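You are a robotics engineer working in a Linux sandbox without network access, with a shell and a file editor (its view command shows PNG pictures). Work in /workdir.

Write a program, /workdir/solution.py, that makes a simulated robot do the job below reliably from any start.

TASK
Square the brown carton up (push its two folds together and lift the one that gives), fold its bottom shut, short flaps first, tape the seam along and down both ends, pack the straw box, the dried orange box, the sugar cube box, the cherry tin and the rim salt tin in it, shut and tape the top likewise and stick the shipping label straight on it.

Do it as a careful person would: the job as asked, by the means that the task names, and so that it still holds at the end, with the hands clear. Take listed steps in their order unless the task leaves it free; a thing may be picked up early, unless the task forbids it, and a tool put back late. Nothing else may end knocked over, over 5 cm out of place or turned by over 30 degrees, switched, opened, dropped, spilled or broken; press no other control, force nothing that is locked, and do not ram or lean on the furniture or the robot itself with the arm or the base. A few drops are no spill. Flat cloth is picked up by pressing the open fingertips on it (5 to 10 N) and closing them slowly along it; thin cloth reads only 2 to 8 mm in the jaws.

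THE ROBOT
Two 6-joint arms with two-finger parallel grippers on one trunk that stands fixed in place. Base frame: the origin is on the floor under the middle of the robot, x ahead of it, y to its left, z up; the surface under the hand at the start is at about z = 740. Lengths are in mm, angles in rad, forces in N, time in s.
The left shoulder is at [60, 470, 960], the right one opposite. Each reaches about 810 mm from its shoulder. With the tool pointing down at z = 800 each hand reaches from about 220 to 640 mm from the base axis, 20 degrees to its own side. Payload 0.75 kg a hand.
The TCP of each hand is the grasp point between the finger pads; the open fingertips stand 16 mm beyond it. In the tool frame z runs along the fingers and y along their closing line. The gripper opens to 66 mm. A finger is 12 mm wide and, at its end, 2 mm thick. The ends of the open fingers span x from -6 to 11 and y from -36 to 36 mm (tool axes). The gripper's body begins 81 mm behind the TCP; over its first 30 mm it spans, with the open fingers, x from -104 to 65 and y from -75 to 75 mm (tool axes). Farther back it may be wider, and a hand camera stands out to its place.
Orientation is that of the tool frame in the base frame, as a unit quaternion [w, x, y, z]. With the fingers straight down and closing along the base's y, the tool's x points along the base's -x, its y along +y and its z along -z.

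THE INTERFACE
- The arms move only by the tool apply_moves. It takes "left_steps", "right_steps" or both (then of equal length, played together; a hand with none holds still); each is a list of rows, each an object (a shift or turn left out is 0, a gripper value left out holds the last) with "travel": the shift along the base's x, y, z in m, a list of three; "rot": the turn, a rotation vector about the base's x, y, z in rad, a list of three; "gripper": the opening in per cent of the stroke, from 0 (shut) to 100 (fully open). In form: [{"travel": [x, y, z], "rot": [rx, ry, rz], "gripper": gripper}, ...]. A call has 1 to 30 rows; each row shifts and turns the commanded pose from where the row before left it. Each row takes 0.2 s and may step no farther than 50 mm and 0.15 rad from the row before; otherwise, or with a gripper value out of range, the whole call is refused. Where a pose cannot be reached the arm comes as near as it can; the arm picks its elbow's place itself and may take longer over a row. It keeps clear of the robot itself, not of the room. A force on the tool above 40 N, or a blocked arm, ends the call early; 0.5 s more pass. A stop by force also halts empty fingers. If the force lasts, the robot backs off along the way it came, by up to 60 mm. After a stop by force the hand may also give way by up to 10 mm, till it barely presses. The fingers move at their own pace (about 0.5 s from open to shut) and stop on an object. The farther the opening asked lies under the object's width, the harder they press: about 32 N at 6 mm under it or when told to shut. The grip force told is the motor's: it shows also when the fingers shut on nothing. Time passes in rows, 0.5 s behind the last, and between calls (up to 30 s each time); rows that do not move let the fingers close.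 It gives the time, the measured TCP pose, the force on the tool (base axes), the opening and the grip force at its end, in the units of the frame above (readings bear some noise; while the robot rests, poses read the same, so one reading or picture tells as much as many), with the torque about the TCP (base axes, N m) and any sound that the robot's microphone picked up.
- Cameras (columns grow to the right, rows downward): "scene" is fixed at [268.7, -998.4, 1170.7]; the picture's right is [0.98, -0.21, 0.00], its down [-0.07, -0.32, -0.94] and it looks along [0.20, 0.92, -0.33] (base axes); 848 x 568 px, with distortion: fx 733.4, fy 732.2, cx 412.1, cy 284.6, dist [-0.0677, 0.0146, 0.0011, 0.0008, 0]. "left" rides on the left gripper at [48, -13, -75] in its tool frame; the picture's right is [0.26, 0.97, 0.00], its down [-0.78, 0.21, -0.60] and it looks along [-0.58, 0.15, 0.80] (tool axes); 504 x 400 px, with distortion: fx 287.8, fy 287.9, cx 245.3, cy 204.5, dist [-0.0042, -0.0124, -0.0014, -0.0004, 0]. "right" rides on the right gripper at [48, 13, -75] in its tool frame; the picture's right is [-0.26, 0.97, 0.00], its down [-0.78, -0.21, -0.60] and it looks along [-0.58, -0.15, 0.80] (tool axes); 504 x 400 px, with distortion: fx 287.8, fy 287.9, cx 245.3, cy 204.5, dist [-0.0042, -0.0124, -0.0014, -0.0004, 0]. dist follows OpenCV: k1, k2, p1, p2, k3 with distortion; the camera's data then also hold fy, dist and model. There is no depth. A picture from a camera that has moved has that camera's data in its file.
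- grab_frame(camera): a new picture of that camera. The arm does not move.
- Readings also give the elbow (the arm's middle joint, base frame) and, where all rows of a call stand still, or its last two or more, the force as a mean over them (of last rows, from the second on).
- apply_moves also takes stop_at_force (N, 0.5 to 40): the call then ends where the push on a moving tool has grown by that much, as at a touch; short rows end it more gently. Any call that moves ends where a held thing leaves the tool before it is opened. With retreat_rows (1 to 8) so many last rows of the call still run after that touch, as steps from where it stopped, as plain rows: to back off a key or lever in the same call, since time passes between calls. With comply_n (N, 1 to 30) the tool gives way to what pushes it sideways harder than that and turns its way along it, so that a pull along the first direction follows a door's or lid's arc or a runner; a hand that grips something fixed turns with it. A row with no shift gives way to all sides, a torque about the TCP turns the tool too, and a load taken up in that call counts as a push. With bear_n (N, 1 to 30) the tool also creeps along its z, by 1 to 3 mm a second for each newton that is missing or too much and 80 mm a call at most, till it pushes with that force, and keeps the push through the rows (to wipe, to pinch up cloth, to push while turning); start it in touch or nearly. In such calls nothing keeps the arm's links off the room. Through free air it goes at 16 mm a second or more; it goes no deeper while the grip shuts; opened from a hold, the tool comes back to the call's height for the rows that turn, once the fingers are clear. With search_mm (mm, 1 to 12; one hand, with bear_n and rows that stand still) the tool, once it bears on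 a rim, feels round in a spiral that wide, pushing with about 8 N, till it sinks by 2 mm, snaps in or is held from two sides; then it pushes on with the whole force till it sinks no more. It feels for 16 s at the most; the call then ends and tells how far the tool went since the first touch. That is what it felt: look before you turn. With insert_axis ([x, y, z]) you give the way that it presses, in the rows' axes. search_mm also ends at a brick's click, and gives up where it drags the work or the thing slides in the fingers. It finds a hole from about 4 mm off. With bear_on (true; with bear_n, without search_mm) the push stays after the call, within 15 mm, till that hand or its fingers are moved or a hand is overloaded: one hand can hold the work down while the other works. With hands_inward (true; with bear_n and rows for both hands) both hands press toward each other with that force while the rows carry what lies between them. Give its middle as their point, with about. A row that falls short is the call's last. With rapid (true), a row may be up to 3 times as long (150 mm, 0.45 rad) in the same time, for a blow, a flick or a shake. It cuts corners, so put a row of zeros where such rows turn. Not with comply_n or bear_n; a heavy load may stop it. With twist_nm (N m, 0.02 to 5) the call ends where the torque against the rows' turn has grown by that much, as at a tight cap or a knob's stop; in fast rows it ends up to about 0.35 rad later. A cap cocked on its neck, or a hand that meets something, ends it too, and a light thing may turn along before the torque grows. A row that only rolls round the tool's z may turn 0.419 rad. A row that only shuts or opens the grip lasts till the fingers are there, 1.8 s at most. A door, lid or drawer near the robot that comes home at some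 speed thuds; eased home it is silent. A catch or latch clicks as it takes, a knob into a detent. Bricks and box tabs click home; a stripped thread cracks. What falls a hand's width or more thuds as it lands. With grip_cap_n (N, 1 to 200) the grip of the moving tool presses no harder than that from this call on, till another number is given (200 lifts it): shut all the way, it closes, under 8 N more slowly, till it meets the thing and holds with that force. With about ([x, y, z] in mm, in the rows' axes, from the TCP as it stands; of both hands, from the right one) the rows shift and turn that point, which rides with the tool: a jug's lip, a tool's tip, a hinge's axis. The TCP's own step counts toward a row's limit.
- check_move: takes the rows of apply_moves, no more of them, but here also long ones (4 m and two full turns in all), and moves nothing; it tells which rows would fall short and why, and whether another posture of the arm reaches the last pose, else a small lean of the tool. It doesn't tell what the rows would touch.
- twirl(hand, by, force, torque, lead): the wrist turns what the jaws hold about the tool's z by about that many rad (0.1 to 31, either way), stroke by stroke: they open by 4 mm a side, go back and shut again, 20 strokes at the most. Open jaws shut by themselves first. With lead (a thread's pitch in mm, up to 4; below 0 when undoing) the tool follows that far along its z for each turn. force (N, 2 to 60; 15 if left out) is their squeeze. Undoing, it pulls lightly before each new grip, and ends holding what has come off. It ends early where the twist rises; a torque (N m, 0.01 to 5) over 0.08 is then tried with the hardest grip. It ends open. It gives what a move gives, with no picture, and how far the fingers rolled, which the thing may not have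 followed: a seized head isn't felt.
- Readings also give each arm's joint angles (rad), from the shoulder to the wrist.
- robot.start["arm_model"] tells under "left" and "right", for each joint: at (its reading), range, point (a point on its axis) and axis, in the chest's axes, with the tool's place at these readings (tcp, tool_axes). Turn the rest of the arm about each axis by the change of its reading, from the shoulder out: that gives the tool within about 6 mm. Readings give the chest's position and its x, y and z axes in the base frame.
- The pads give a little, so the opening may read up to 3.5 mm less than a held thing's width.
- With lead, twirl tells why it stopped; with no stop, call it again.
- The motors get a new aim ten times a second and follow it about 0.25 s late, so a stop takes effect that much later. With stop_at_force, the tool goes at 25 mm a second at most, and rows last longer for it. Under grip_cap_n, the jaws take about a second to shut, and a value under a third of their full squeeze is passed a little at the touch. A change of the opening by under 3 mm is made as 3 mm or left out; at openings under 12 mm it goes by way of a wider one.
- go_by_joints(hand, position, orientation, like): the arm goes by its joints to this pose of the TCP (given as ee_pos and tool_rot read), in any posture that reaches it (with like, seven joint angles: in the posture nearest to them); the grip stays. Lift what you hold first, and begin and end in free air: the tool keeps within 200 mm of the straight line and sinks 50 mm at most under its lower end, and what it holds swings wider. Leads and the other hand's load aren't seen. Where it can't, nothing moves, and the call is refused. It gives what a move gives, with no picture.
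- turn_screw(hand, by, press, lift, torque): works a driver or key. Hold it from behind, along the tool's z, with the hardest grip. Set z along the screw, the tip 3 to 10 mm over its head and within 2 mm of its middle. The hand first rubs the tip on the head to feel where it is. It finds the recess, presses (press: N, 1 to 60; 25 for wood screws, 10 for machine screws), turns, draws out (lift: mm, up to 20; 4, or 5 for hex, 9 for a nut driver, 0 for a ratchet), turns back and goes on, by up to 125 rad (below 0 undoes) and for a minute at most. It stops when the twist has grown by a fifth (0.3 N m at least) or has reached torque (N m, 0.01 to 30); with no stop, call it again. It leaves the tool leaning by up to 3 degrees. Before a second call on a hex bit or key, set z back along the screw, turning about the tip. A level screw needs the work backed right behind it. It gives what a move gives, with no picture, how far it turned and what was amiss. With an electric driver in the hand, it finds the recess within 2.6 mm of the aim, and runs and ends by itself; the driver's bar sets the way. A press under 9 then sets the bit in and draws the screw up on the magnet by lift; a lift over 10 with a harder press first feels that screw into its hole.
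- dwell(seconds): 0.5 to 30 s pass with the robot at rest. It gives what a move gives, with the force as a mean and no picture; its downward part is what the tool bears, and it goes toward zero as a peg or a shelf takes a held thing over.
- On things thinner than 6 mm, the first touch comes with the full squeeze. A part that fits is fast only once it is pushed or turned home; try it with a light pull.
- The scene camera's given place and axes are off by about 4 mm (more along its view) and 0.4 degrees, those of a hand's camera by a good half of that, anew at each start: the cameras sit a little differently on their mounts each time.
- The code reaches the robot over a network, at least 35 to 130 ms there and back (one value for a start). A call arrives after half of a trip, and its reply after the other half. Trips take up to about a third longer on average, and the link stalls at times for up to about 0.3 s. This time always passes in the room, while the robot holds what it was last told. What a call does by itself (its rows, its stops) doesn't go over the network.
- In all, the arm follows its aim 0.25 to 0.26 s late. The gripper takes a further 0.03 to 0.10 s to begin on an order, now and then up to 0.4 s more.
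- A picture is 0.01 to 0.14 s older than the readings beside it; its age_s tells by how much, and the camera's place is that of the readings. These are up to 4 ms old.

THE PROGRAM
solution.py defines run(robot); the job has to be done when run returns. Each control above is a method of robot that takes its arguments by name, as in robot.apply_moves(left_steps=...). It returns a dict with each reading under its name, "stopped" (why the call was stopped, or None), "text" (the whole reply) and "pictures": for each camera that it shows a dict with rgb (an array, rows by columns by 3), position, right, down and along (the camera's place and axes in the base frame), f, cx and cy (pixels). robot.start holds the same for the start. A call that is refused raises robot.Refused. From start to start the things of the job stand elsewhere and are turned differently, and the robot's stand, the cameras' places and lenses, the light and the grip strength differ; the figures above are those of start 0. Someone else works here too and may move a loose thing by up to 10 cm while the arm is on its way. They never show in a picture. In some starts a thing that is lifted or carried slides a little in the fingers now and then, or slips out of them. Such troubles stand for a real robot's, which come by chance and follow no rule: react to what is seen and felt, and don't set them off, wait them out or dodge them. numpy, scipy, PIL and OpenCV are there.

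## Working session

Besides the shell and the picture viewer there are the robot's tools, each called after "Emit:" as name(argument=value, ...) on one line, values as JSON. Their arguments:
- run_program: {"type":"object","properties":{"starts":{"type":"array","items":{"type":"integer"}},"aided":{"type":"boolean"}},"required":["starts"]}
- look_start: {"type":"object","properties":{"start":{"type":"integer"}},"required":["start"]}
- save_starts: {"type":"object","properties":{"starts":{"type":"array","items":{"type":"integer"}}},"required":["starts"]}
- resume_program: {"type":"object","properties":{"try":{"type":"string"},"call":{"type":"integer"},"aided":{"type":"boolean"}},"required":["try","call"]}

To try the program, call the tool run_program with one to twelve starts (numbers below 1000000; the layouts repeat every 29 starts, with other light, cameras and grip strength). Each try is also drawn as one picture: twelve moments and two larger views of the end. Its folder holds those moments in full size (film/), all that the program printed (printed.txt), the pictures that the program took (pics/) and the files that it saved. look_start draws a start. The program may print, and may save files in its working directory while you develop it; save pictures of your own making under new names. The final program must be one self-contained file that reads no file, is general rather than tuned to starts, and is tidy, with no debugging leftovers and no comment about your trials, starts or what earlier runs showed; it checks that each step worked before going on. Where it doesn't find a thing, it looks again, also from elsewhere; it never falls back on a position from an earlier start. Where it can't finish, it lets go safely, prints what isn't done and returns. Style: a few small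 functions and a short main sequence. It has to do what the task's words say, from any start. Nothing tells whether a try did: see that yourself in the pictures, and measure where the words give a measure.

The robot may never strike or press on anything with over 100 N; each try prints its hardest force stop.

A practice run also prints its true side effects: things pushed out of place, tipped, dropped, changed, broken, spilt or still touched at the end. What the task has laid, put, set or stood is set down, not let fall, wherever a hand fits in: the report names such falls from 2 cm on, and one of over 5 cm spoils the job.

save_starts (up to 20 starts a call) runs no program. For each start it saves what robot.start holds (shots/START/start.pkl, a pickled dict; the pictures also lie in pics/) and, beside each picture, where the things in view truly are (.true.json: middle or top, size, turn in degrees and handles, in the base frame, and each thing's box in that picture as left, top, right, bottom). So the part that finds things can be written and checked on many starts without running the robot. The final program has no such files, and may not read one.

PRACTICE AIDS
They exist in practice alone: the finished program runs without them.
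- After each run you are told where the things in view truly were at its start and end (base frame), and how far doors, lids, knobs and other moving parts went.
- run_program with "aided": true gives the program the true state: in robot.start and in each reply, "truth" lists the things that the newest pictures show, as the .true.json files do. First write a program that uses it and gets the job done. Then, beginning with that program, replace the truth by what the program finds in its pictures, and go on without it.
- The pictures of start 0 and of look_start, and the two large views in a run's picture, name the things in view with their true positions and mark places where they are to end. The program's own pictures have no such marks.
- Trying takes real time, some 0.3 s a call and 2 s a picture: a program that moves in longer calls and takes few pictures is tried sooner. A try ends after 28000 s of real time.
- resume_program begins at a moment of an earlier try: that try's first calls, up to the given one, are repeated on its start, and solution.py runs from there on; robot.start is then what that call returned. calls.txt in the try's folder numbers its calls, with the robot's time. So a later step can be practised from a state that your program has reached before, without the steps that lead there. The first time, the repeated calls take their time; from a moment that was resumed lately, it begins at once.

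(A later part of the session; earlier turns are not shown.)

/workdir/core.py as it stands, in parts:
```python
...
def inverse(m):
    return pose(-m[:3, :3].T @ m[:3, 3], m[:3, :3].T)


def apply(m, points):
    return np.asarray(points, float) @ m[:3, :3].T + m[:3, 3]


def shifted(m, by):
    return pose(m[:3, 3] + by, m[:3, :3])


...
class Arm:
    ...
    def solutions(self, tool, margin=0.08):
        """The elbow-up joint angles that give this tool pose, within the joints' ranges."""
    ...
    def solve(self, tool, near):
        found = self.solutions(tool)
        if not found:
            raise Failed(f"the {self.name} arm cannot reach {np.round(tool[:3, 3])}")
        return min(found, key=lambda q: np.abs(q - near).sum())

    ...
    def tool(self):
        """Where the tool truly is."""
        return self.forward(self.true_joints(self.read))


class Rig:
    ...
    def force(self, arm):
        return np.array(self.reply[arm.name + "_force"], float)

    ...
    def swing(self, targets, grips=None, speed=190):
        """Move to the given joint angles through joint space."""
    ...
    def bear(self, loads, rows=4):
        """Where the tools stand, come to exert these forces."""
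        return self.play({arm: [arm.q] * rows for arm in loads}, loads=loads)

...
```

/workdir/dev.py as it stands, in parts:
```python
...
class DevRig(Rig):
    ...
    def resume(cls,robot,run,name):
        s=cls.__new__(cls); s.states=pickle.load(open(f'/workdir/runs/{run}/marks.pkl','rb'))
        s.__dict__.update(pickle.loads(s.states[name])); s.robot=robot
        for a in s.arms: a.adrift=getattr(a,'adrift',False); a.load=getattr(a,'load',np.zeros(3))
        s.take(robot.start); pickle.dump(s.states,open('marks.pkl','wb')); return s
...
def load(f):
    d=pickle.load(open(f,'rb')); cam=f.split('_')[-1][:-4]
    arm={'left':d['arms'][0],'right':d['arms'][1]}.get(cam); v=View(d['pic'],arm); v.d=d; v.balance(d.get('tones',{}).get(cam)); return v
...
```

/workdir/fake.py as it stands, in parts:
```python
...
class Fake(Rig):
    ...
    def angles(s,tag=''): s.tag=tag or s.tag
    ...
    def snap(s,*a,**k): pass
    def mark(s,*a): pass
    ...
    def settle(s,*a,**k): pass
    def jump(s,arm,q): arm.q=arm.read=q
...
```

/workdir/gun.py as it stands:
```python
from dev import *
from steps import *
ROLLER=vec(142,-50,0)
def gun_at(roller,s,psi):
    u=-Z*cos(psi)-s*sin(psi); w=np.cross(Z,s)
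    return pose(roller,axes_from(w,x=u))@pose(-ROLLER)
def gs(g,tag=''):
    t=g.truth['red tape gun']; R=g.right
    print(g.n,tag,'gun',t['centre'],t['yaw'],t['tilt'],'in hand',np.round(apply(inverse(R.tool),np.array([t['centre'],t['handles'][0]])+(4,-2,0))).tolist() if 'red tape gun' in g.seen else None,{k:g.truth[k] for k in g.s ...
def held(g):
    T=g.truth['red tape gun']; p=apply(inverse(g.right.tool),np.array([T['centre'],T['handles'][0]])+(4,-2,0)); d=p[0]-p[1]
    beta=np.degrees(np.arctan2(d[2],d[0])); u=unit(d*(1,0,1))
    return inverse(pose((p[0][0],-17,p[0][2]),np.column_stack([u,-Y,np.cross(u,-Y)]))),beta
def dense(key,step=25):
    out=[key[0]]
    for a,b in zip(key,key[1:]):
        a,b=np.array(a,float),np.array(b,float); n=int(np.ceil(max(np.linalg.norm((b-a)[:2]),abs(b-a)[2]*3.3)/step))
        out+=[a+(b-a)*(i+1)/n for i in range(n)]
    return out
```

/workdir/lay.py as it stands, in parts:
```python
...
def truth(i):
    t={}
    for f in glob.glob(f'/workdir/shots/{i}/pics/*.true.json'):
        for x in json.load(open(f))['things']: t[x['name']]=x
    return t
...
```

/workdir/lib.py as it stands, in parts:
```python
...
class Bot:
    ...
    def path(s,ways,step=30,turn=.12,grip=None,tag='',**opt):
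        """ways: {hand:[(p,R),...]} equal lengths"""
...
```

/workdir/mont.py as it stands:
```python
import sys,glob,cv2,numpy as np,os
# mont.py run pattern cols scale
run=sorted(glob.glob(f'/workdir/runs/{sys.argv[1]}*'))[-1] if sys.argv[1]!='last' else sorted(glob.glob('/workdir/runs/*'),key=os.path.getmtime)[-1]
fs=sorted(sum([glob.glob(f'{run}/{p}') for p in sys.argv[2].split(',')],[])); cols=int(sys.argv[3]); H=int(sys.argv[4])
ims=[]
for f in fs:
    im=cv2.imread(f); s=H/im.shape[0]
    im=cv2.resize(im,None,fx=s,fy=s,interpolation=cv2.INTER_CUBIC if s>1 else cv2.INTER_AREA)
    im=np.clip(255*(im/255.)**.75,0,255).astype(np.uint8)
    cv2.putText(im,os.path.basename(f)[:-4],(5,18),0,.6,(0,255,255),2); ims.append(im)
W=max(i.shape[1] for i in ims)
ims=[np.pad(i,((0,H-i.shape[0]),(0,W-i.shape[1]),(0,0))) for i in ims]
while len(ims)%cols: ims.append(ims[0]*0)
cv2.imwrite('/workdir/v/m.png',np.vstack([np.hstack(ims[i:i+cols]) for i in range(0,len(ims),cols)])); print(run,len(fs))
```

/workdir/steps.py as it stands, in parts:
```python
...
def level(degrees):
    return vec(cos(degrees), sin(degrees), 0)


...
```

View /workdir/v/m.png

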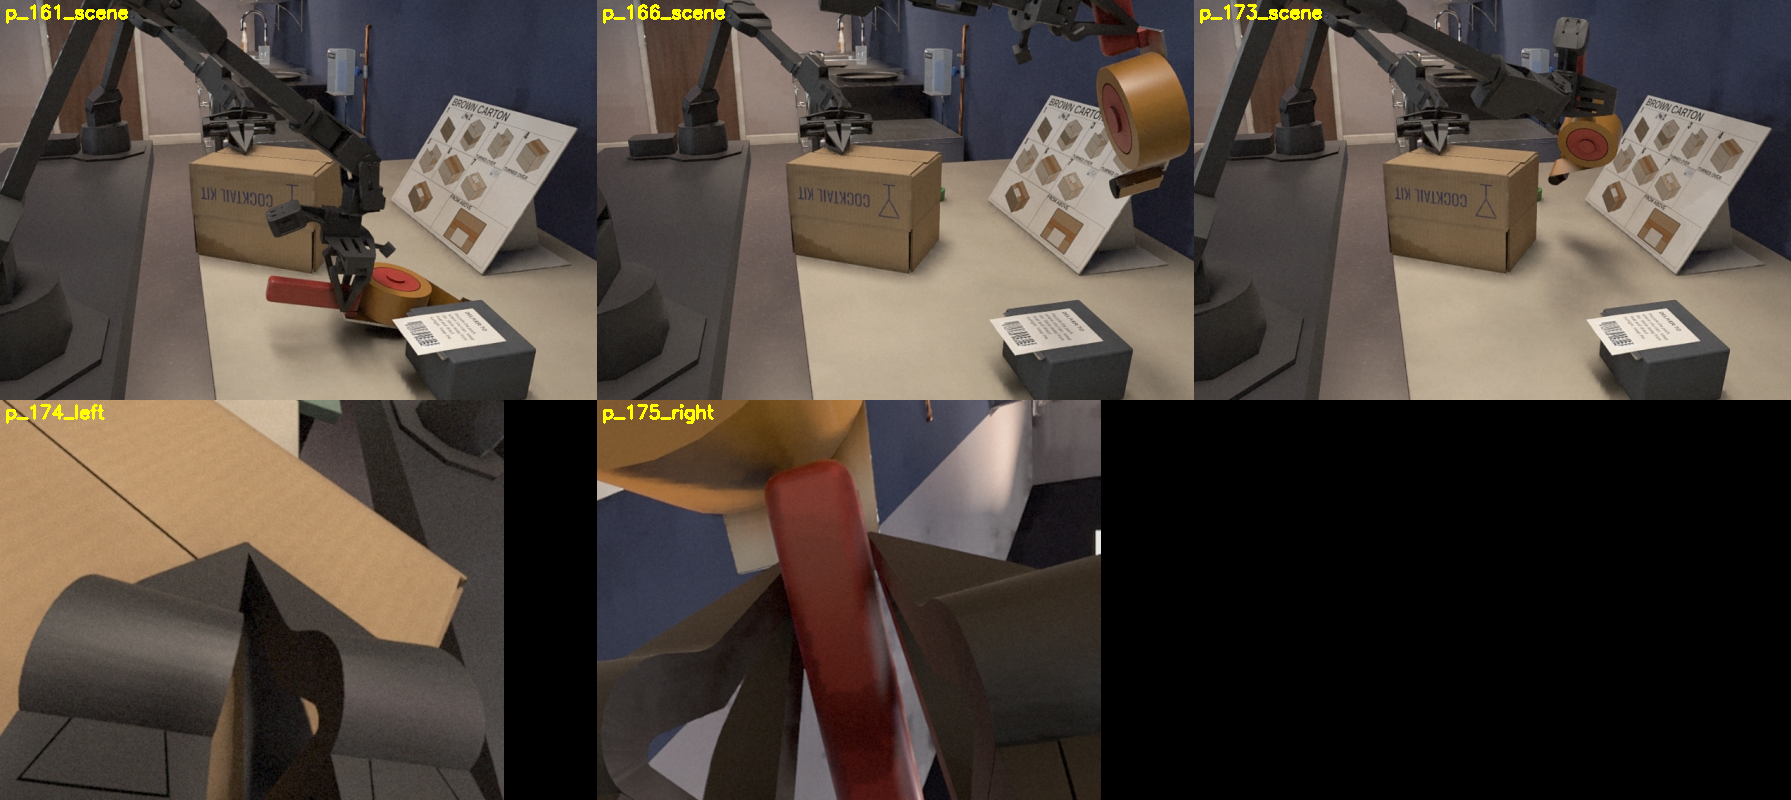

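```bash
cd /workdir; cat > t7.py <<'E'
from gun import *
import pickle
st=pickle.load(open('runs/067_start0/marks.pkl','rb')); d=pickle.loads(st['gun'])
class G: pass
g=G(); g.__dict__.update(d); R=g.right
H,beta=held(g); print(beta,np.round(H,2))
key=[(-165,-55,-8),(-136,-55,-8),(-136,12,-8),(-110,12,5),(0,12,20),(124,12,45),(136,-50,50),(150,-55,15),(150,40,15)]
s=level(147); c=vec(427,-51,930)
for a,z,psi in dense(key,30):
    T=gun_at(c+s*a+Z*z,s,psi)@H
    print(int(a),int(z),int(psi),np.round(T[:3,3]),[np.round(q,2).tolist() for q in R.solutions(T,0)])
print(R.q, {k:v for k,v in g.truth.items() if 'tape' in k})
E
python t7.py; cat runs/067_start0/solution.py
```

```text
30.87666312179957 [[  0.86  -0.     0.51 -49.81]
 [ -0.    -1.    -0.   -17.  ]
 [  0.51   0.    -0.86  -4.06]
 [  0.     0.     0.     1.  ]]
-165 -55 -8 [ 617. -170. 1060.] [[0.3, 0.51, 1.15, 0.93, 0.85, -1.03], [0.3, 0.51, 1.15, -2.21, -0.85, 2.11]]
-136 -55 -8 [ 593. -154. 1060.] [[0.35, 0.45, 1.27, 0.95, 0.79, -1.04], [0.35, 0.45, 1.27, -2.19, -0.79, 2.1]]
-136 -32 -8 [ 593. -154. 1083.] [[0.35, 0.44, 1.21, 0.89, 0.83, -0.96], [0.35, 0.44, 1.21, -2.25, -0.83, 2.18]]
-136 -10 -8 [ 593. -154. 1105.] [[0.35, 0.43, 1.14, 0.85, 0.87, -0.89], [0.35, 0.43, 1.14, -2.3, -0.87, 2.25]]
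-136 12 -8 [ 593. -154. 1127.] [[0.35, 0.44, 1.06, 0.8, 0.93, -0.82], [0.35, 0.44, 1.06, -2.34, -0.93, 2.32]]
-123 12 -1 [ 564. -135. 1133.] [[0.43, 0.33, 1.2, 0.72, 0.8, -0.84], [0.43, 0.33, 1.2, -2.43, -0.8, 2.3]]
-110 12 5 [ 535. -116. 1136.] [[0.52, 0.25, 1.32, 0.6, 0.68, -0.81], [0.52, 0.25, 1.32, -2.55, -0.68, 2.33]]
-82 12 8 [ 501.  -94. 1137.] [[0.62, 0.18, 1.41, 0.45, 0.58, -0.71], [0.62, 0.18, 1.41, -2.69, -0.58, 2.43]]
-55 12 12 [ 468.  -72. 1136.] [[0.73, 0.13, 1.49, 0.24, 0.5, -0.53], [0.73, 0.13, 1.49, -2.9, -0.5, 2.61]]
-27 12 16 [ 434.  -51. 1135.] [[0.85, 0.09, 1.54, -0.04, 0.45, -0.28]]
0 12 20 [ 400.  -29. 1134.] [[0.97, 0.08, 1.57, -0.36, 0.46, 0.01]]
24 12 25 [ 366.   -6. 1130.] [[1.1, 0.09, 1.58, -0.68, 0.51, 0.28], [1.1, 0.09, 1.58, 2.46, -0.51, -2.86]]
49 12 30 [ 331.   16. 1125.] [[1.22, 0.12, 1.57, -0.91, 0.6, 0.47], [1.22, 0.12, 1.57, 2.23, -0.6, -2.67]]
74 12 35 [ 297.   38. 1118.] [[1.34, 0.17, 1.54, -1.06, 0.71, 0.58], [1.34, 0.17, 1.54, 2.08, -0.71, -2.56]]
99 12 40 [ 264.   60. 1110.] [[1.44, 0.24, 1.49, -1.17, 0.82, 0.63], [1.44, 0.24, 1.49, 1.98, -0.82, -2.51]]
124 12 45 [ 231.   81. 1101.] [[1.53, 0.32, 1.42, -1.23, 0.92, 0.65], [1.53, 0.32, 1.42, 1.91, -0.92, -2.5]]
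128 -8 46 [ 224.   86. 1077.] [[1.56, 0.36, 1.45, -1.3, 0.93, 0.72], [1.56, 0.36, 1.45, 1.84, -0.93, -2.42]]
132 -29 48 [ 217.   90. 1053.] [[1.57, 0.4, 1.48, -1.36, 0.94, 0.79], [1.57, 0.4, 1.48, 1.78, -0.94, -2.35]]
136 -50 50 [ 210.   95. 1029.] [[1.59, 0.45, 1.49, -1.41, 0.96, 0.85], [1.59, 0.45, 1.49, 1.73, -0.96, -2.29]]
139 -51 41 [ 227.   84. 1045.] [[1.53, 0.36, 1.53, -1.32, 0.85, 0.87], [1.53, 0.36, 1.53, 1.82, -0.85, -2.27]]
143 -52 32 [ 246.   71. 1057.] [[1.46, 0.29, 1.58, -1.22, 0.74, 0.88], [1.46, 0.29, 1.58, 1.92, -0.74, -2.26]]
146 -53 23 [ 267.   58. 1065.] [[1.38, 0.22, 1.62, -1.1, 0.62, 0.86], [1.38, 0.22, 1.62, 2.04, -0.62, -2.28]]
150 -55 15 [ 289.   44. 1069.] [[1.29, 0.17, 1.66, -0.93, 0.49, 0.8], [1.29, 0.17, 1.66, 2.21, -0.49, -2.34]]
150 -31 15 [ 289.   44. 1093.] [[1.29, 0.15, 1.6, -0.83, 0.53, 0.68], [1.29, 0.15, 1.6, 2.31, -0.53, -2.46]]
150 -7 15 [ 289.   44. 1116.] [[1.29, 0.14, 1.54, -0.74, 0.59, 0.58], [1.29, 0.14, 1.54, 2.4, -0.59, -2.56]]
150 16 15 [ 289.   44. 1140.] [[1.29, 0.14, 1.46, -0.67, 0.65, 0.49], [1.29, 0.14, 1.46, 2.47, -0.65, -2.65]]
150 40 15 [ 289.   44. 1164.] [[1.29, 0.14, 1.38, -0.61, 0.71, 0.42], [1.29, 0.14, 1.38, 2.53, -0.71, -2.72]]
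[ 0.3   0.47  1.55 -1.16 -0.78  1.06] {'red tape gun': {'name': 'red tape gun', 'centre': [626.0, -155.0, 1012.0], 'size': [307.0, 125.0, 58.0], 'yaw': 66.0, 'tilt': 118, 'foot_top_z': [858.0, 1166.0], 'handles': [[593.0, -186.0, 1096.0]]}}
import sys; sys.path.insert(0,'/workdir')
from gun import *
def run(robot):
    g=DevRig.resume(robot,'066_start0','long'); L,R=g.arms
    g.bear({L:-Z*3}); g.show('',L)
    G=pose((518,-365,769),turn(Z,5)); t=G@pose((-46,-17,-2),turn(Z,-12)@turn(Y,5)@DOWN@turn(Z,180))
    mid=parked(R); g.swing({R:mid},{R:50})
    g.swing({R:R.solve(shifted(t,Z*150),R.q)}); g.go(R,shifted(t,Z*45)); g.settle(R); g.go(R,t,speed=50); g.settle(R); gs(g,'before'); g.grip(R,0); g.show('grip',R); gs(g)
    g.go(R,shifted(t,Z*40),speed=40); g.show('lift',R); gs(g); g.snap()
    g.go(R,shifted(t,Z*200)); gs(g)
    q=vec(0.0,0.0,1.7,-1.3,.25,1.4)
    g.swing({R:vec(0,0,1.7,0,1.0,-2.8)}); g.swing({R:q}); gs(g); g.snap()
    g.jump(R,q*(1,1,1,1,-1,1)); g.show('jumped',R); gs(g)
    H=pose((-46,-17,-2),turn(Y,-3)@DOWN@turn(Z,180)); g.mem['H']=H
    s=level(147); c=vec(427,-51,930)
    g.swing({R:R.solve(gun_at(c-s*190,s,-5)@H,R.q)}); g.go(R,gun_at(c-s*165-Z*55,s,-5)@H); g.settle(R); g.show('start',R); gs(g); g.angles(); g.snap(); g.snap(L); g.snap(R)
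    g.mark('gun')
```

```bash
cd /workdir; cat > solution.py <<'E'
import sys; sys.path.insert(0,'/workdir')
from gun import *
def run(robot):
    g=DevRig.resume(robot,'067_start0','gun'); L,R=g.arms; known=set(g.truth)
    s=level(147); c=vec(427,-51,930); H,beta=held(g)
    def P(a,z,psi): return gun_at(c+s*a+Z*z,s,psi)@H
    def rep(tag):
        h,b=held(g); r=apply(R.tool@inverse(h),ROLLER)-c
        print(f'#{g.n} {tag} beta {b:.0f} roller along {r@s:.0f} across {r@np.cross(Z,s):.0f} z {r[2]:.0f} F',np.round(g.force(R)),{k:g.truth[k] for k in g.seen if k not in known}); g.angles()
    g.go(R,shifted(R.goal,Z*90))
    g.swing({R:R.solve(P(-170,30,-8),vec(.3,.4,1.1,.9,.85,-1))}); H,beta=held(g); rep('jumped')
    g.go(R,P(-160,-55,-8)); g.settle(R); H,beta=held(g); rep('start'); g.snap(); g.mark('start')
    g.go(R,P(-136,-55,-8),speed=30); rep('touch')
    g.go(R,P(-128,-55,-8),speed=30); rep('press'); g.snap()
    g.go(R,P(-128,-20,-8),speed=40); rep('up'); g.snap()
    g.go(R,P(-128,0,-8),P(-124,6,-5),P(-110,6,5),speed=40); rep('top'); g.snap()
    g.go(R,P(-60,6,12),speed=40); rep('-60'); g.snap(); g.snap(L)
E
```

```text
(no output)
```

Emit:
resume_program(try="067_start0", call=175, aided=true)

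```text
start 0: the program crashed; ended at 337 s after 2 calls; force stops 0; side effects: kit carton back bottom is still touched; kit carton front bottom is still touched; kit gun is still touched; picture: runs/070_start0/film.png
truly, at the start (base frame, mm): brown carton middle [475.0, 35.0, 742.0], turned -90.0 degrees; straw box middle [310.0, 156.0, 753.0], turned -89.0 degrees; brown carton inside top [430.0, 35.0, 828.0], turned -90.0 degrees; dried orange box middle [402.0, 339.0, 757.0], turned -90.0 degrees; sugar cube box middle [507.0, 465.0, 755.0], turned -127.0 degrees; cherry tin middle [587.0, 300.0, 760.0], turned 159.0 degrees; rim salt tin middle [646.0, 207.0, 754.0], turned -94.0 degrees; shipping label middle [565.0, -505.0, 815.0], turned -90.0 degrees; brown carton left bottom flap middle [385.0, 70.0, 749.0], turned to 0.0 degrees (shut 90.0, open 0.0); brown carton left wall middle [475.0, 70.0, 749.0], turned to 2.0 degrees (shut 90.0, open 0.0); brown carton front bottom flap middle [381.0, 35.0, 742.0], turned to 0.0 degrees (shut 90.0, open 0.0); brown carton back bottom flap middle [381.0, -135.0, 752.0], turned to 0.0 degrees (shut 90.0, open 0.0); brown carton right bottom flap middle [385.0, -170.0, 745.0], turned to -0.0 degrees (shut 90.0, open 0.0); brown carton left top flap middle [565.0, 70.0, 749.0], turned to 0.0 degrees (shut 90.0, open 0.0); brown carton back wall middle [475.0, -135.0, 752.0], turned to 178.0 degrees (shut 90.0, open 0.0); brown carton front top flap middle [569.0, 35.0, 742.0], turned to 0.0 degrees (shut 90.0, open 0.0)
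truly, at the end (base frame, mm): brown carton middle [376.0, -121.0, 876.0], turned -33.0 degrees; brown carton inside top [423.0, -48.0, 921.0], turned -33.0 degrees; rim salt tin middle [646.0, 207.0, 754.0], turned -94.0 degrees; shipping label middle [565.0, -505.0, 815.0], turned -90.0 degrees; brown carton left bottom flap middle [359.0, -9.0, 923.0], turned to 90.0 degrees (shut 90.0, open 0.0); brown carton front bottom flap middle [400.0, -85.0, 927.0], turned to 90.3 degrees (shut 90.0, open 0.0); brown carton back bottom flap middle [452.0, -15.0, 927.0], turned to 90.0 degrees (shut 90.0, open 0.0); red tape gun middle [626.0, -154.0, 1094.0], turned 67.0 degrees; brown carton left wall middle [323.0, 16.0, 876.0], turned to 87.7 degrees (shut 90.0, open 0.0); brown carton right bottom flap middle [493.0, -91.0, 923.0], turned to 90.1 degrees (shut 90.0, open 0.0); brown carton left top flap middle [323.0, 16.0, 786.0], turned to -0.0 degrees (shut 90.0, open 0.0); brown carton back top flap middle [475.0, 21.0, 783.0], turned to 0.6 degrees (shut 90.0, open 0.0); brown carton front top flap middle [378.0, -119.0, 783.0], turned to 3.9 degrees (shut 90.0, open 0.0); brown carton right wall middle [528.0, -116.0, 876.0], turned to 87.7 degrees (shut 90.0, open 0.0); brown carton right top flap middle [528.0, -116.0, 786.0], turned to 0.0 degrees (shut 90.0, open 0.0); leaflet middle [869.0, -50.0, 873.0], turned -90.0 degrees
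truly, parts that move: brown carton left bottom flap turns from 90 (shut) to 0 (open) degrees: 0 at the start, 0 to 90 on the way, 90 at the end; brown carton left wall turns from 90 (shut) to 0 (open) degrees: 2 at the start, 2 to 87.7 on the way, 87.7 at the end; brown carton front bottom flap turns from 90 (shut) to 0 (open) degrees: 0 at the start, 0 to 90.3 on the way, 90.3 at the end; brown carton back bottom flap turns from 90 (shut) to 0 (open) degrees: 0 at the start, 0 to 90.1 on the way, 90 at the end; brown carton right bottom flap turns from 90 (shut) to 0 (open) degrees: -0 at the start, -0 to 90.2 on the way, 90.1 at the end; brown carton left top flap turns from 90 (shut) to 0 (open) degrees: 0 at the start, 0 to 0 on the way, -0 at the end; brown carton back wall turns from 90 (shut) to 0 (open) degrees: 178 at the start, 178 to 178 on the way, 178 at the end; brown carton front top flap turns from 90 (shut) to 0 (open) degrees: 0 at the start, 0 to 4.2 on the way, 3.9 at the end
Traceback (most recent call last):
  File "solution.py", line 11, in run
    g.swing({R:R.solve(P(-170,30,-8),vec(.3,.4,1.1,.9,.85,-1))}); H,beta=held(g); rep('jumped')
    ~~~~~~~^^^^^^^^^^^^^^^^^^^^^^^^^^^^^^^^^^^^^^^^^^^^^^^^^^^^^
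  File "/workdir/core.py", line 274, in swing
    self.jump(arm, q)
    ~~~~~~~~~^^^^^^^^
  File "/workdir/core.py", line 206, in jump
    self.call("go_by_joints", hand=arm.name, position=arm.aim[:3, 3].tolist(), like=np.insert(q, 2, 0).tolist(),
    ~~~~~~~~~^^^^^^^^^^^^^^^^^^^^^^^^^^^^^^^^^^^^^^^^^^^^^^^^^^^^^^^^^^^^^^^^^^^^^^^^^^^^^^^^^^^^^^^^^^^^^^^^^^^
  File "/workdir/dev.py", line 13, in call
    r=super().call(control,**k); s.n+=1
  File "/workdir/core.py", line 200, in call
    return self.take(getattr(self.robot, control)(**arguments))
                     ~~~~~~~~~~~~~~~~~~~~~~~~~~~~^^^^^^^^^^^^^
Refused: it found no way there; nothing moved
```

```bash
cd /workdir; python - <<'E'
s=open('solution.py').read()
s=s.replace("    g.swing({R:R.solve(P(-170,30,-8)","    g.swing({R:vec(.2,.1,1.5,0,-.25,0)}); g.jump(R,vec(.2,.1,1.5,0,.25,0))\n    g.swing({R:R.solve(P(-170,30,-8)")
open('solution.py','w').write(s)
E
```

```text
(no output)
```

Emit:
resume_program(try="067_start0", call=175, aided=true)

```text
start 0: the program ran to its end; ended at 359 s after 19 calls; force stops 0; side effects: kit carton front bottom is still touched; kit gun is still touched; picture: runs/071_start0/film.png
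truly, at the start (base frame, mm): brown carton middle [475.0, 35.0, 742.0], turned -90.0 degrees; straw box middle [310.0, 156.0, 753.0], turned -89.0 degrees; brown carton inside top [430.0, 35.0, 828.0], turned -90.0 degrees; dried orange box middle [402.0, 339.0, 757.0], turned -90.0 degrees; sugar cube box middle [507.0, 465.0, 755.0], turned -127.0 degrees; cherry tin middle [587.0, 300.0, 760.0], turned 159.0 degrees; rim salt tin middle [646.0, 207.0, 754.0], turned -94.0 degrees; shipping label middle [565.0, -505.0, 815.0], turned -90.0 degrees; brown carton left bottom flap middle [385.0, 70.0, 749.0], turned to 0.0 degrees (shut 90.0, open 0.0); brown carton left wall middle [475.0, 70.0, 749.0], turned to 2.0 degrees (shut 90.0, open 0.0); brown carton front bottom flap middle [381.0, 35.0, 742.0], turned to 0.0 degrees (shut 90.0, open 0.0); brown carton back bottom flap middle [381.0, -135.0, 752.0], turned to 0.0 degrees (shut 90.0, open 0.0); brown carton right bottom flap middle [385.0, -170.0, 745.0], turned to -0.0 degrees (shut 90.0, open 0.0); brown carton left top flap middle [565.0, 70.0, 749.0], turned to 0.0 degrees (shut 90.0, open 0.0); brown carton back wall middle [475.0, -135.0, 752.0], turned to 178.0 degrees (shut 90.0, open 0.0); brown carton front top flap middle [569.0, 35.0, 742.0], turned to 0.0 degrees (shut 90.0, open 0.0)
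truly, at the end (base frame, mm): brown carton middle [376.0, -121.0, 876.0], turned -33.0 degrees; brown carton inside top [423.0, -48.0, 921.0], turned -33.0 degrees; rim salt tin middle [646.0, 207.0, 754.0], turned -94.0 degrees; shipping label middle [565.0, -505.0, 815.0], turned -90.0 degrees; brown carton left bottom flap middle [359.0, -9.0, 923.0], turned to 90.0 degrees (shut 90.0, open 0.0); brown carton front bottom flap middle [400.0, -85.0, 927.0], turned to 90.3 degrees (shut 90.0, open 0.0); brown carton back bottom flap middle [452.0, -15.0, 927.0], turned to 90.1 degrees (shut 90.0, open 0.0); red tape gun middle [491.0, -92.0, 1089.0], turned -31.0 degrees; brown carton left wall middle [323.0, 16.0, 876.0], turned to 87.7 degrees (shut 90.0, open 0.0); brown carton right bottom flap middle [493.0, -91.0, 923.0], turned to 90.1 degrees (shut 90.0, open 0.0); brown carton left top flap middle [323.0, 16.0, 786.0], turned to -0.0 degrees (shut 90.0, open 0.0); brown carton front top flap middle [378.0, -119.0, 783.0], turned to 3.8 degrees (shut 90.0, open 0.0); brown carton right wall middle [528.0, -116.0, 876.0], turned to 87.7 degrees (shut 90.0, open 0.0); brown carton right top flap middle [528.0, -116.0, 786.0], turned to 0.0 degrees (shut 90.0, open 0.0)
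truly, parts that move: brown carton left bottom flap turns from 90 (shut) to 0 (open) degrees: 0 at the start, 0 to 90 on the way, 90 at the end; brown carton left wall turns from 90 (shut) to 0 (open) degrees: 2 at the start, 2 to 87.7 on the way, 87.7 at the end; brown carton front bottom flap turns from 90 (shut) to 0 (open) degrees: 0 at the start, 0 to 90.3 on the way, 90.3 at the end; brown carton back bottom flap turns from 90 (shut) to 0 (open) degrees: 0 at the start, 0 to 90.1 on the way, 90.1 at the end; brown carton right bottom flap turns from 90 (shut) to 0 (open) degrees: -0 at the start, -0 to 90.1 on the way, 90.1 at the end; brown carton left top flap turns from 90 (shut) to 0 (open) degrees: 0 at the start, 0 to 0 on the way, -0 at the end; brown carton back wall turns from 90 (shut) to 0 (open) degrees: 178 at the start, 178 to 178 on the way, 178 at the end; brown carton front top flap turns from 90 (shut) to 0 (open) degrees: 0 at the start, 0 to 3.9 on the way, 3.8 at the end
#179 jumped beta 31 roller along -170 across 1 z 23 F [-19.  -4. -12.] {}
#179  front [376.0, -121.0, 876.0] -33.0 90 in [423.0, -48.0, 921.0] -33.0 kB=90 fB=90 fT=4 lB=90 lw=87.7 rB=90 rw=87.7
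#183 start beta 32 roller along -159 across -5 z -55 F [ 0. -1. -9.] {}
#183  front [376.0, -121.0, 876.0] -33.0 90 in [423.0, -48.0, 921.0] -33.0 kB=90 fB=90 fT=4 lB=90 lw=87.7 rB=90 rw=87.7
== mark start at call 184
#185 touch beta 33 roller along -141 across -1 z -58 F [17.  5. -3.] {}
#185  front [376.0, -121.0, 876.0] -33.0 90 in [423.0, -48.0, 921.0] -33.0 kB=90 fB=90 fT=4 lB=90 lw=87.7 rB=90 rw=87.7
#186 press beta 33 roller along -139 across 1 z -59 F [18.  3. -2.] {}
#186  front [376.0, -121.0, 876.0] -33.0 90 in [423.0, -48.0, 921.0] -33.0 kB=90 fB=90 fT=4 lB=90 lw=87.7 rB=90 rw=87.7
#188 up beta 32 roller along -139 across 4 z -27 F [  2.  -3. -10.] {}
#188  front [376.0, -121.0, 876.0] -33.0 90 in [423.0, -48.0, 921.0] -33.0 kB=90 fB=90 fT=4 lB=90 lw=87.7 rB=90 rw=87.7
  #190 >> ['heard: rip']
#190 top beta 33 roller along -132 across 2 z 3 F [18.  4.  0.] {}
#190  front [376.0, -121.0, 876.0] -33.0 90 in [423.0, -48.0, 921.0] -33.0 kB=90 fB=90 fT=4 lB=90 lw=87.7 rB=90 rw=87.7
  #192 >> ['heard: rip']
#192 -60 beta 32 roller along -62 across -3 z 10 F [11.  6.  5.] {}
#192  front [376.0, -121.0, 876.0] -33.0 90 in [423.0, -48.0, 921.0] -33.0 kB=90 fB=90 fT=4 lB=90 lw=87.7 rB=90 rw=87.7
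```

```bash
cd /workdir; cat > crop.py <<'E'
import sys,glob,cv2,numpy as np,os
# crop.py run pattern x0 y0 x1 y1 scale cols
run=sorted(glob.glob(f'/workdir/runs/{sys.argv[1]}*'))[-1] if sys.argv[1]!='last' else sorted(glob.glob('/workdir/runs/*'),key=os.path.getmtime)[-1]
fs=sorted(sum([glob.glob(f'{run}/{p}') for p in sys.argv[2].split(',')],[])); x0,y0,x1,y1=map(int,sys.argv[3:7]); s=float(sys.argv[7]); cols=int(sys.argv[8])
ims=[]
for f in fs:
    im=cv2.resize(cv2.imread(f)[y0:y1,x0:x1],None,fx=s,fy=s,interpolation=cv2.INTER_CUBIC); im=np.clip(255*(im/255.)**.7,0,255).astype(np.uint8)
    cv2.putText(im,os.path.basename(f)[:-4],(5,18),0,.6,(0,255,255),2); ims.append(im)
while len(ims)%cols: ims.append(ims[0]*0)
cv2.imwrite('/workdir/v/m.png',np.vstack([np.hstack(ims[i:i+cols]) for i in range(0,len(ims),cols)])); print(run,len(fs))
E
python crop.py last 'p_*scene.png' 340 110 580 330 2 3
```

```text
/workdir/runs/071_start0 5
```

View /workdir/v/m.png

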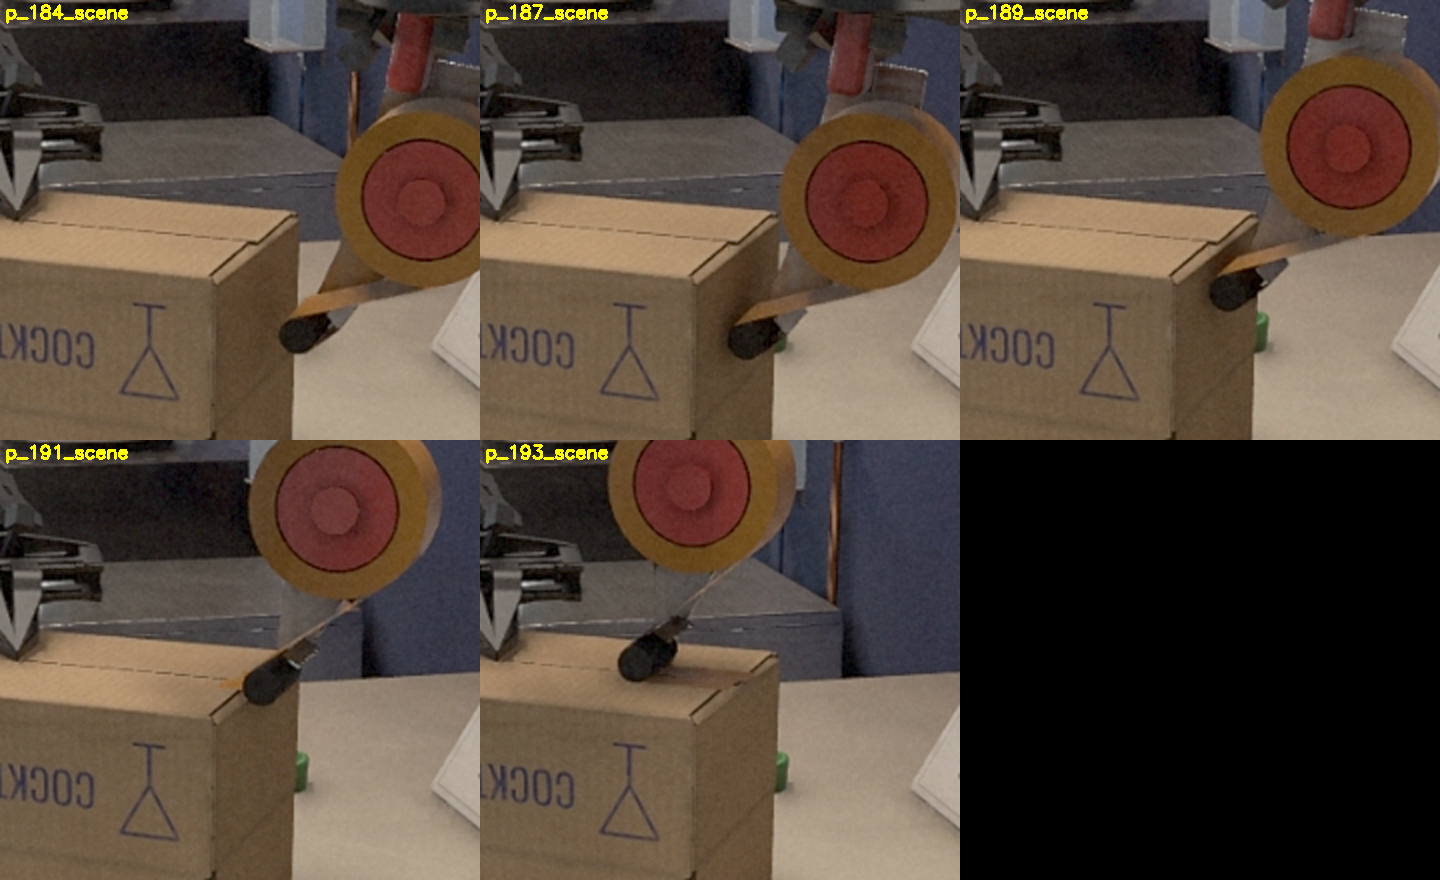

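```bash
cd /workdir; python crop.py last 'p_189*scene.png,p_19*scene.png' 410 180 530 290 4.5 3; cp v/m.png v/a.png; python mont.py last 'p_*left.png,film/11*' 2 500; python - <<'E'
import cv2,numpy as np
a=cv2.imread('/workdir/v/a.png'); b=cv2.imread('/workdir/v/m.png'); W=max(a.shape[1],b.shape[1])
cv2.imwrite('/workdir/v/m.png',np.vstack([np.pad(i,((0,0),(0,W-i.shape[1]),(0,0))) for i in (a,b)]))
E
```

```text
/workdir/runs/071_start0 3
/workdir/runs/071_start0 2
```

View /workdir/v/m.png

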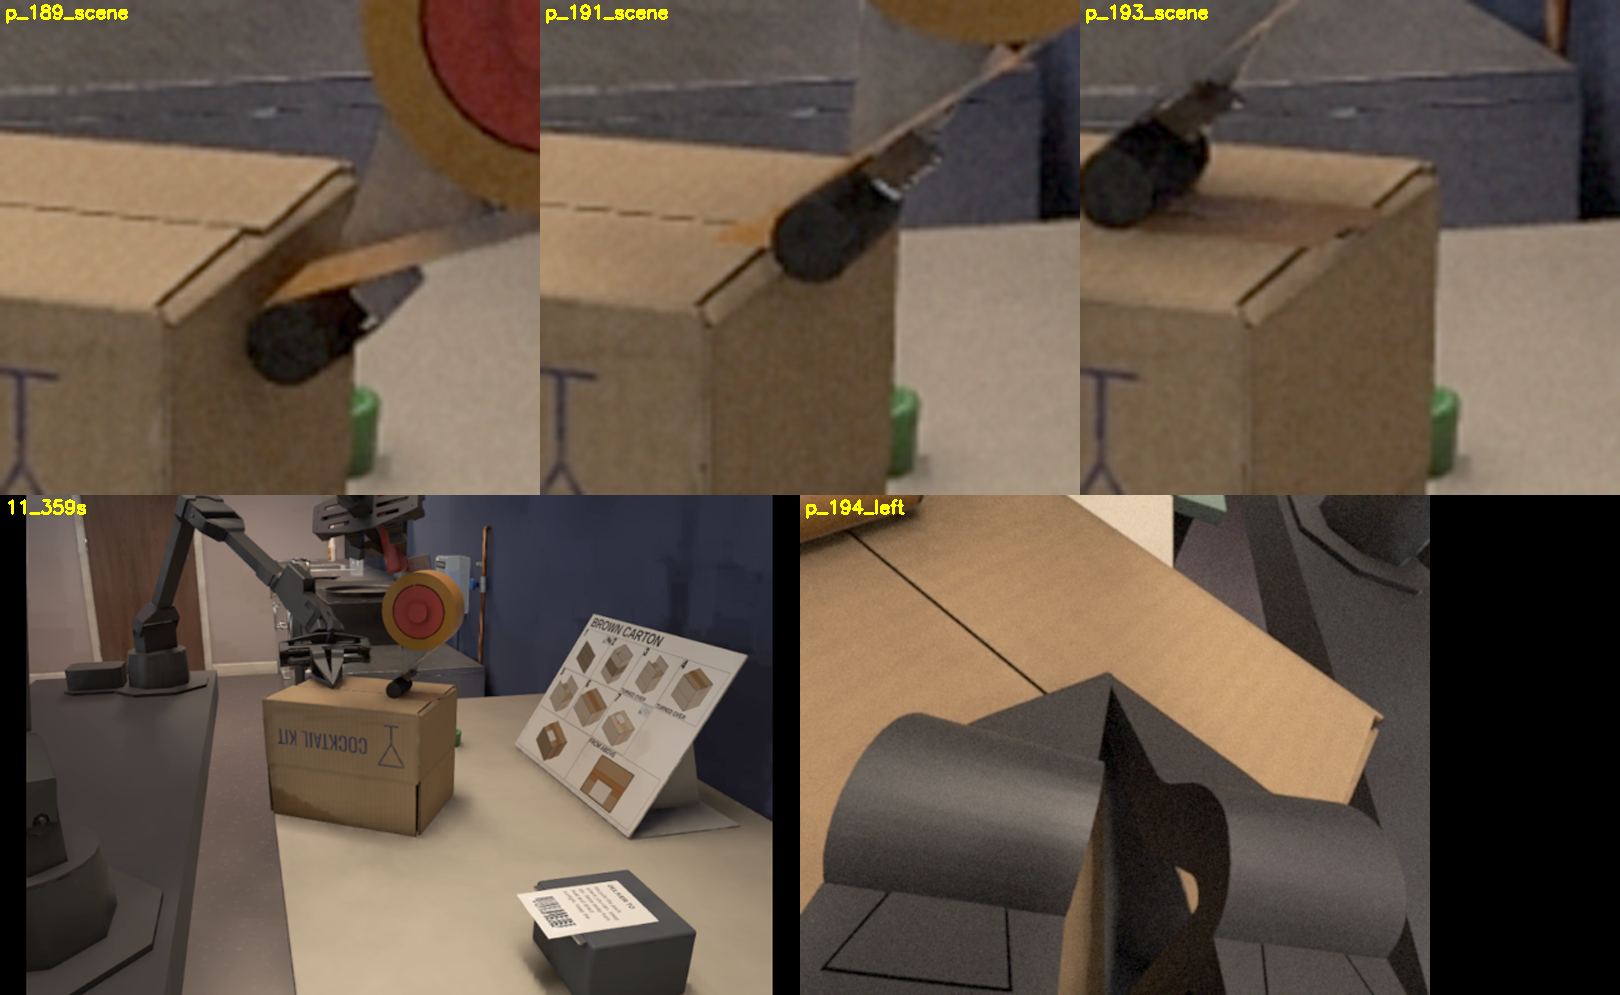

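```bash
cd /workdir
cat >> gun.py <<'E'
class Tp:
    def __init__(t,g,c,h):
        t.g,t.c,t.s=g,vec(*c),level(h+90); t.known=set(g.truth); t.H,_=held(g)
    def P(t,a,z,psi,x=0): return gun_at(t.c+t.s*a+Z*z+np.cross(Z,t.s)*x,t.s,psi)@t.H
    def rip(t): return 'rip' in t.g.reply['text']
    def rep(t,tag,ang=True):
        g=t.g; R=g.right; h,b=held(g); r=apply(R.tool@inverse(h),ROLLER)-t.c; F=g.force(R); u=(R.tool@inverse(h))[:3,0]
        print(f'#{g.n} {tag} beta {b:.0f} roller along {r@t.s:.0f} across {r@np.cross(Z,t.s):.0f} z {r[2]:.0f} psi {np.degrees(np.arctan2(-u@t.s,-u[2])):.0f} F {F@t.s:.0f} {F[2]:.0f}',{k:g.truth[k] for k in g.seen if k not in t.known} or '',end=' ')
        g.angles() if ang else print()
E
cat > solution.py <<'E'
import sys; sys.path.insert(0,'/workdir')
from gun import *
def run(robot):
    g=DevRig.resume(robot,'071_start0','start'); L,R=g.arms; t=Tp(g,(427,-51,930),57); P=t.P; s=t.s
    g.bear({L:-Z*12})
    for psi,f in ((-8,5),(-8,9),(-25,5),(-25,9),(-42,5),(-42,9)):
        g.go(R,P(-150,-55,psi)); g.settle(R)
        g.go(R,P(-136,-55,psi),speed=30); g.bear({R:s*f}); t.rep(f'press {psi} {f}')
        g.go(R,P(-136,-25,psi),speed=40); ok=t.rip(); t.rep('up'); g.snap()
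        if ok: break
        g.bear({R:s*0})
    g.go(R,P(-136,0,psi),speed=40); t.rep('edge')
    g.go(R,P(-124,12,-5),P(-110,12,5),speed=40,loads={R:-Z*5}); t.rep('top'); g.snap()
    g.go(R,P(-70,12,10),speed=40); t.rep('-70'); g.snap(); g.mark('top')
E
```

```text
(no output)
```

Emit:
resume_program(try="071_start0", call=184, aided=true)

```text
start 0: the program ran to its end; ended at 362 s after 12 calls; force stops 0; side effects: kit carton back bottom is still touched; kit carton front bottom is still touched; kit gun is still touched; picture: runs/072_start0/film.png
truly, at the start (base frame, mm): brown carton middle [475.0, 35.0, 742.0], turned -90.0 degrees; straw box middle [310.0, 156.0, 753.0], turned -89.0 degrees; brown carton inside top [430.0, 35.0, 828.0], turned -90.0 degrees; dried orange box middle [402.0, 339.0, 757.0], turned -90.0 degrees; sugar cube box middle [507.0, 465.0, 755.0], turned -127.0 degrees; cherry tin middle [587.0, 300.0, 760.0], turned 159.0 degrees; rim salt tin middle [646.0, 207.0, 754.0], turned -94.0 degrees; shipping label middle [565.0, -505.0, 815.0], turned -90.0 degrees; brown carton left bottom flap middle [385.0, 70.0, 749.0], turned to 0.0 degrees (shut 90.0, open 0.0); brown carton left wall middle [475.0, 70.0, 749.0], turned to 2.0 degrees (shut 90.0, open 0.0); brown carton front bottom flap middle [381.0, 35.0, 742.0], turned to 0.0 degrees (shut 90.0, open 0.0); brown carton back bottom flap middle [381.0, -135.0, 752.0], turned to 0.0 degrees (shut 90.0, open 0.0); brown carton right bottom flap middle [385.0, -170.0, 745.0], turned to -0.0 degrees (shut 90.0, open 0.0); brown carton left top flap middle [565.0, 70.0, 749.0], turned to 0.0 degrees (shut 90.0, open 0.0); brown carton back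 wall middle [475.0, -135.0, 752.0], turned to 178.0 degrees (shut 90.0, open 0.0); brown carton front top flap middle [569.0, 35.0, 742.0], turned to 0.0 degrees (shut 90.0, open 0.0)
truly, at the end (base frame, mm): brown carton middle [376.0, -122.0, 876.0], turned -33.0 degrees; brown carton inside top [423.0, -48.0, 921.0], turned -33.0 degrees; rim salt tin middle [646.0, 207.0, 754.0], turned -94.0 degrees; shipping label middle [565.0, -505.0, 815.0], turned -90.0 degrees; brown carton left bottom flap middle [358.0, -9.0, 923.0], turned to 90.0 degrees (shut 90.0, open 0.0); brown carton front bottom flap middle [399.0, -85.0, 927.0], turned to 90.3 degrees (shut 90.0, open 0.0); brown carton back bottom flap middle [452.0, -15.0, 927.0], turned to 90.1 degrees (shut 90.0, open 0.0); red tape gun middle [523.0, -118.0, 1083.0], turned -40.0 degrees; brown carton left wall middle [323.0, 16.0, 876.0], turned to 87.7 degrees (shut 90.0, open 0.0); brown carton right bottom flap middle [493.0, -91.0, 923.0], turned to 90.2 degrees (shut 90.0, open 0.0); brown carton left top flap middle [323.0, 16.0, 786.0], turned to -0.0 degrees (shut 90.0, open 0.0); brown carton front top flap middle [378.0, -119.0, 783.0], turned to 3.9 degrees (shut 90.0, open 0.0); brown carton right wall middle [528.0, -116.0, 876.0], turned to 87.7 degrees (shut 90.0, open 0.0); brown carton right top flap middle [528.0, -116.0, 786.0], turned to 0.0 degrees (shut 90.0, open 0.0)
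truly, parts that move: brown carton left bottom flap turns from 90 (shut) to 0 (open) degrees: 0 at the start, 0 to 90 on the way, 90 at the end; brown carton left wall turns from 90 (shut) to 0 (open) degrees: 2 at the start, 2 to 87.7 on the way, 87.7 at the end; brown carton front bottom flap turns from 90 (shut) to 0 (open) degrees: 0 at the start, 0 to 90.3 on the way, 90.3 at the end; brown carton back bottom flap turns from 90 (shut) to 0 (open) degrees: 0 at the start, 0 to 90.1 on the way, 90.1 at the end; brown carton right bottom flap turns from 90 (shut) to 0 (open) degrees: -0 at the start, -0 to 90.2 on the way, 90.2 at the end; brown carton left top flap turns from 90 (shut) to 0 (open) degrees: 0 at the start, 0 to 0 on the way, -0 at the end; brown carton back wall turns from 90 (shut) to 0 (open) degrees: 178 at the start, 178 to 178 on the way, 178 at the end; brown carton front top flap turns from 90 (shut) to 0 (open) degrees: 0 at the start, 0 to 3.9 on the way, 3.9 at the end
#189 press -8 5 beta 31 roller along -140 across 1 z -58 psi -6 F -14 -3  #189  front [376.0, -121.0, 876.0] -33.0 90 in [423.0, -48.0, 921.0] -33.0 kB=90 fB=90 fT=4 lB=90 lw=87.7 rB=90 rw=87.7
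#190 up beta 31 roller along -138 across 2 z -29 psi -7 F -4 -10  #190  front [376.0, -121.0, 876.0] -33.0 90 in [423.0, -48.0, 921.0] -33.0 kB=90 fB=90 fT=4 lB=90 lw=87.7 rB=90 rw=87.7
#192 edge beta 31 roller along -135 across 2 z 1 psi -7 F -1 -7  #192  front [376.0, -121.0, 876.0] -33.0 90 in [423.0, -48.0, 921.0] -33.0 kB=90 fB=90 fT=4 lB=90 lw=87.7 rB=90 rw=87.7
  #193 >> ['heard: rip']
#193 top beta 32 roller along -131 across 4 z 3 psi 7 F -12 3  #193  front [376.0, -121.0, 876.0] -33.0 90 in [423.0, -48.0, 921.0] -33.0 kB=90 fB=90 fT=4 lB=90 lw=87.7 rB=90 rw=87.7
#195 -70 beta 31 roller along -101 across 10 z 1 psi 14 F -13 1  #195  front [376.0, -122.0, 876.0] -33.0 90 in [423.0, -48.0, 921.0] -33.0 kB=90 fB=90 fT=4 lB=90 lw=87.7 rB=90 rw=87.7
== mark top at call 196
```

```bash
cd /workdir; python crop.py last 'p_*scene.png' 380 90 560 290 3 3; python - <<'E'
from gun import *
import glob
for f in sorted(glob.glob('runs/07[12]*/p_*scene.pkl')):
    v=load(f); T=[t for t in v.d['truth'] if 'gun' in t['name']][0]; R=v.d['arms'][1]
    p=apply(inverse(R.tool),np.array([T['centre'],T['handles'][0]])+(4,-2,0))
    print(f[5:25],T['centre'],T['handles'],T['foot_top_z'],T['yaw'],T['tilt'],np.round(p,1).tolist())
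E
```

```text
/workdir/runs/072_start0 3
071_start0/p_184_sce [615.0, -172.0, 1008.0] [[611.0, -172.0, 1103.0]] [846.0, 1170.0] 139.0 91 [[49.0, -16.1, 24.9], [-30.0, 0.9, -25.2]]
071_start0/p_187_sce [595.0, -163.0, 1006.0] [[590.0, -160.0, 1100.0]] [845.0, 1166.0] 149.0 90 [[49.1, -17.2, 25.1], [-28.9, 0.1, -24.8]]
071_start0/p_189_sce [594.0, -162.0, 1039.0] [[589.0, -157.0, 1133.0]] [879.0, 1198.0] 151.0 90 [[49.0, -16.3, 24.7], [-29.7, 1.6, -24.1]]
071_start0/p_191_sce [558.0, -139.0, 1080.0] [[532.0, -121.0, 1170.0]] [919.0, 1242.0] -34.0 90 [[49.2, -16.5, 26.3], [-29.7, 3.0, -23.7]]
071_start0/p_193_sce [491.0, -92.0, 1089.0] [[460.0, -72.0, 1177.0]] [926.0, 1253.0] -31.0 90 [[51.0, -16.4, 25.3], [-28.6, 1.5, -24.1]]
072_start0/p_191_sce [594.0, -160.0, 1037.0] [[588.0, -156.0, 1131.0]] [877.0, 1196.0] 150.0 90 [[45.6, -16.7, 21.8], [-33.6, 1.3, -26.1]]
072_start0/p_194_sce [558.0, -141.0, 1080.0] [[532.0, -123.0, 1170.0]] [918.0, 1241.0] -37.0 89 [[45.6, -17.6, 22.5], [-33.7, 2.4, -26.7]]
072_start0/p_196_sce [524.0, -118.0, 1083.0] [[480.0, -87.0, 1161.0]] [915.0, 1250.0] -39.0 86 [[43.5, -24.3, 21.4], [-32.3, 8.9, -24.8]]
```

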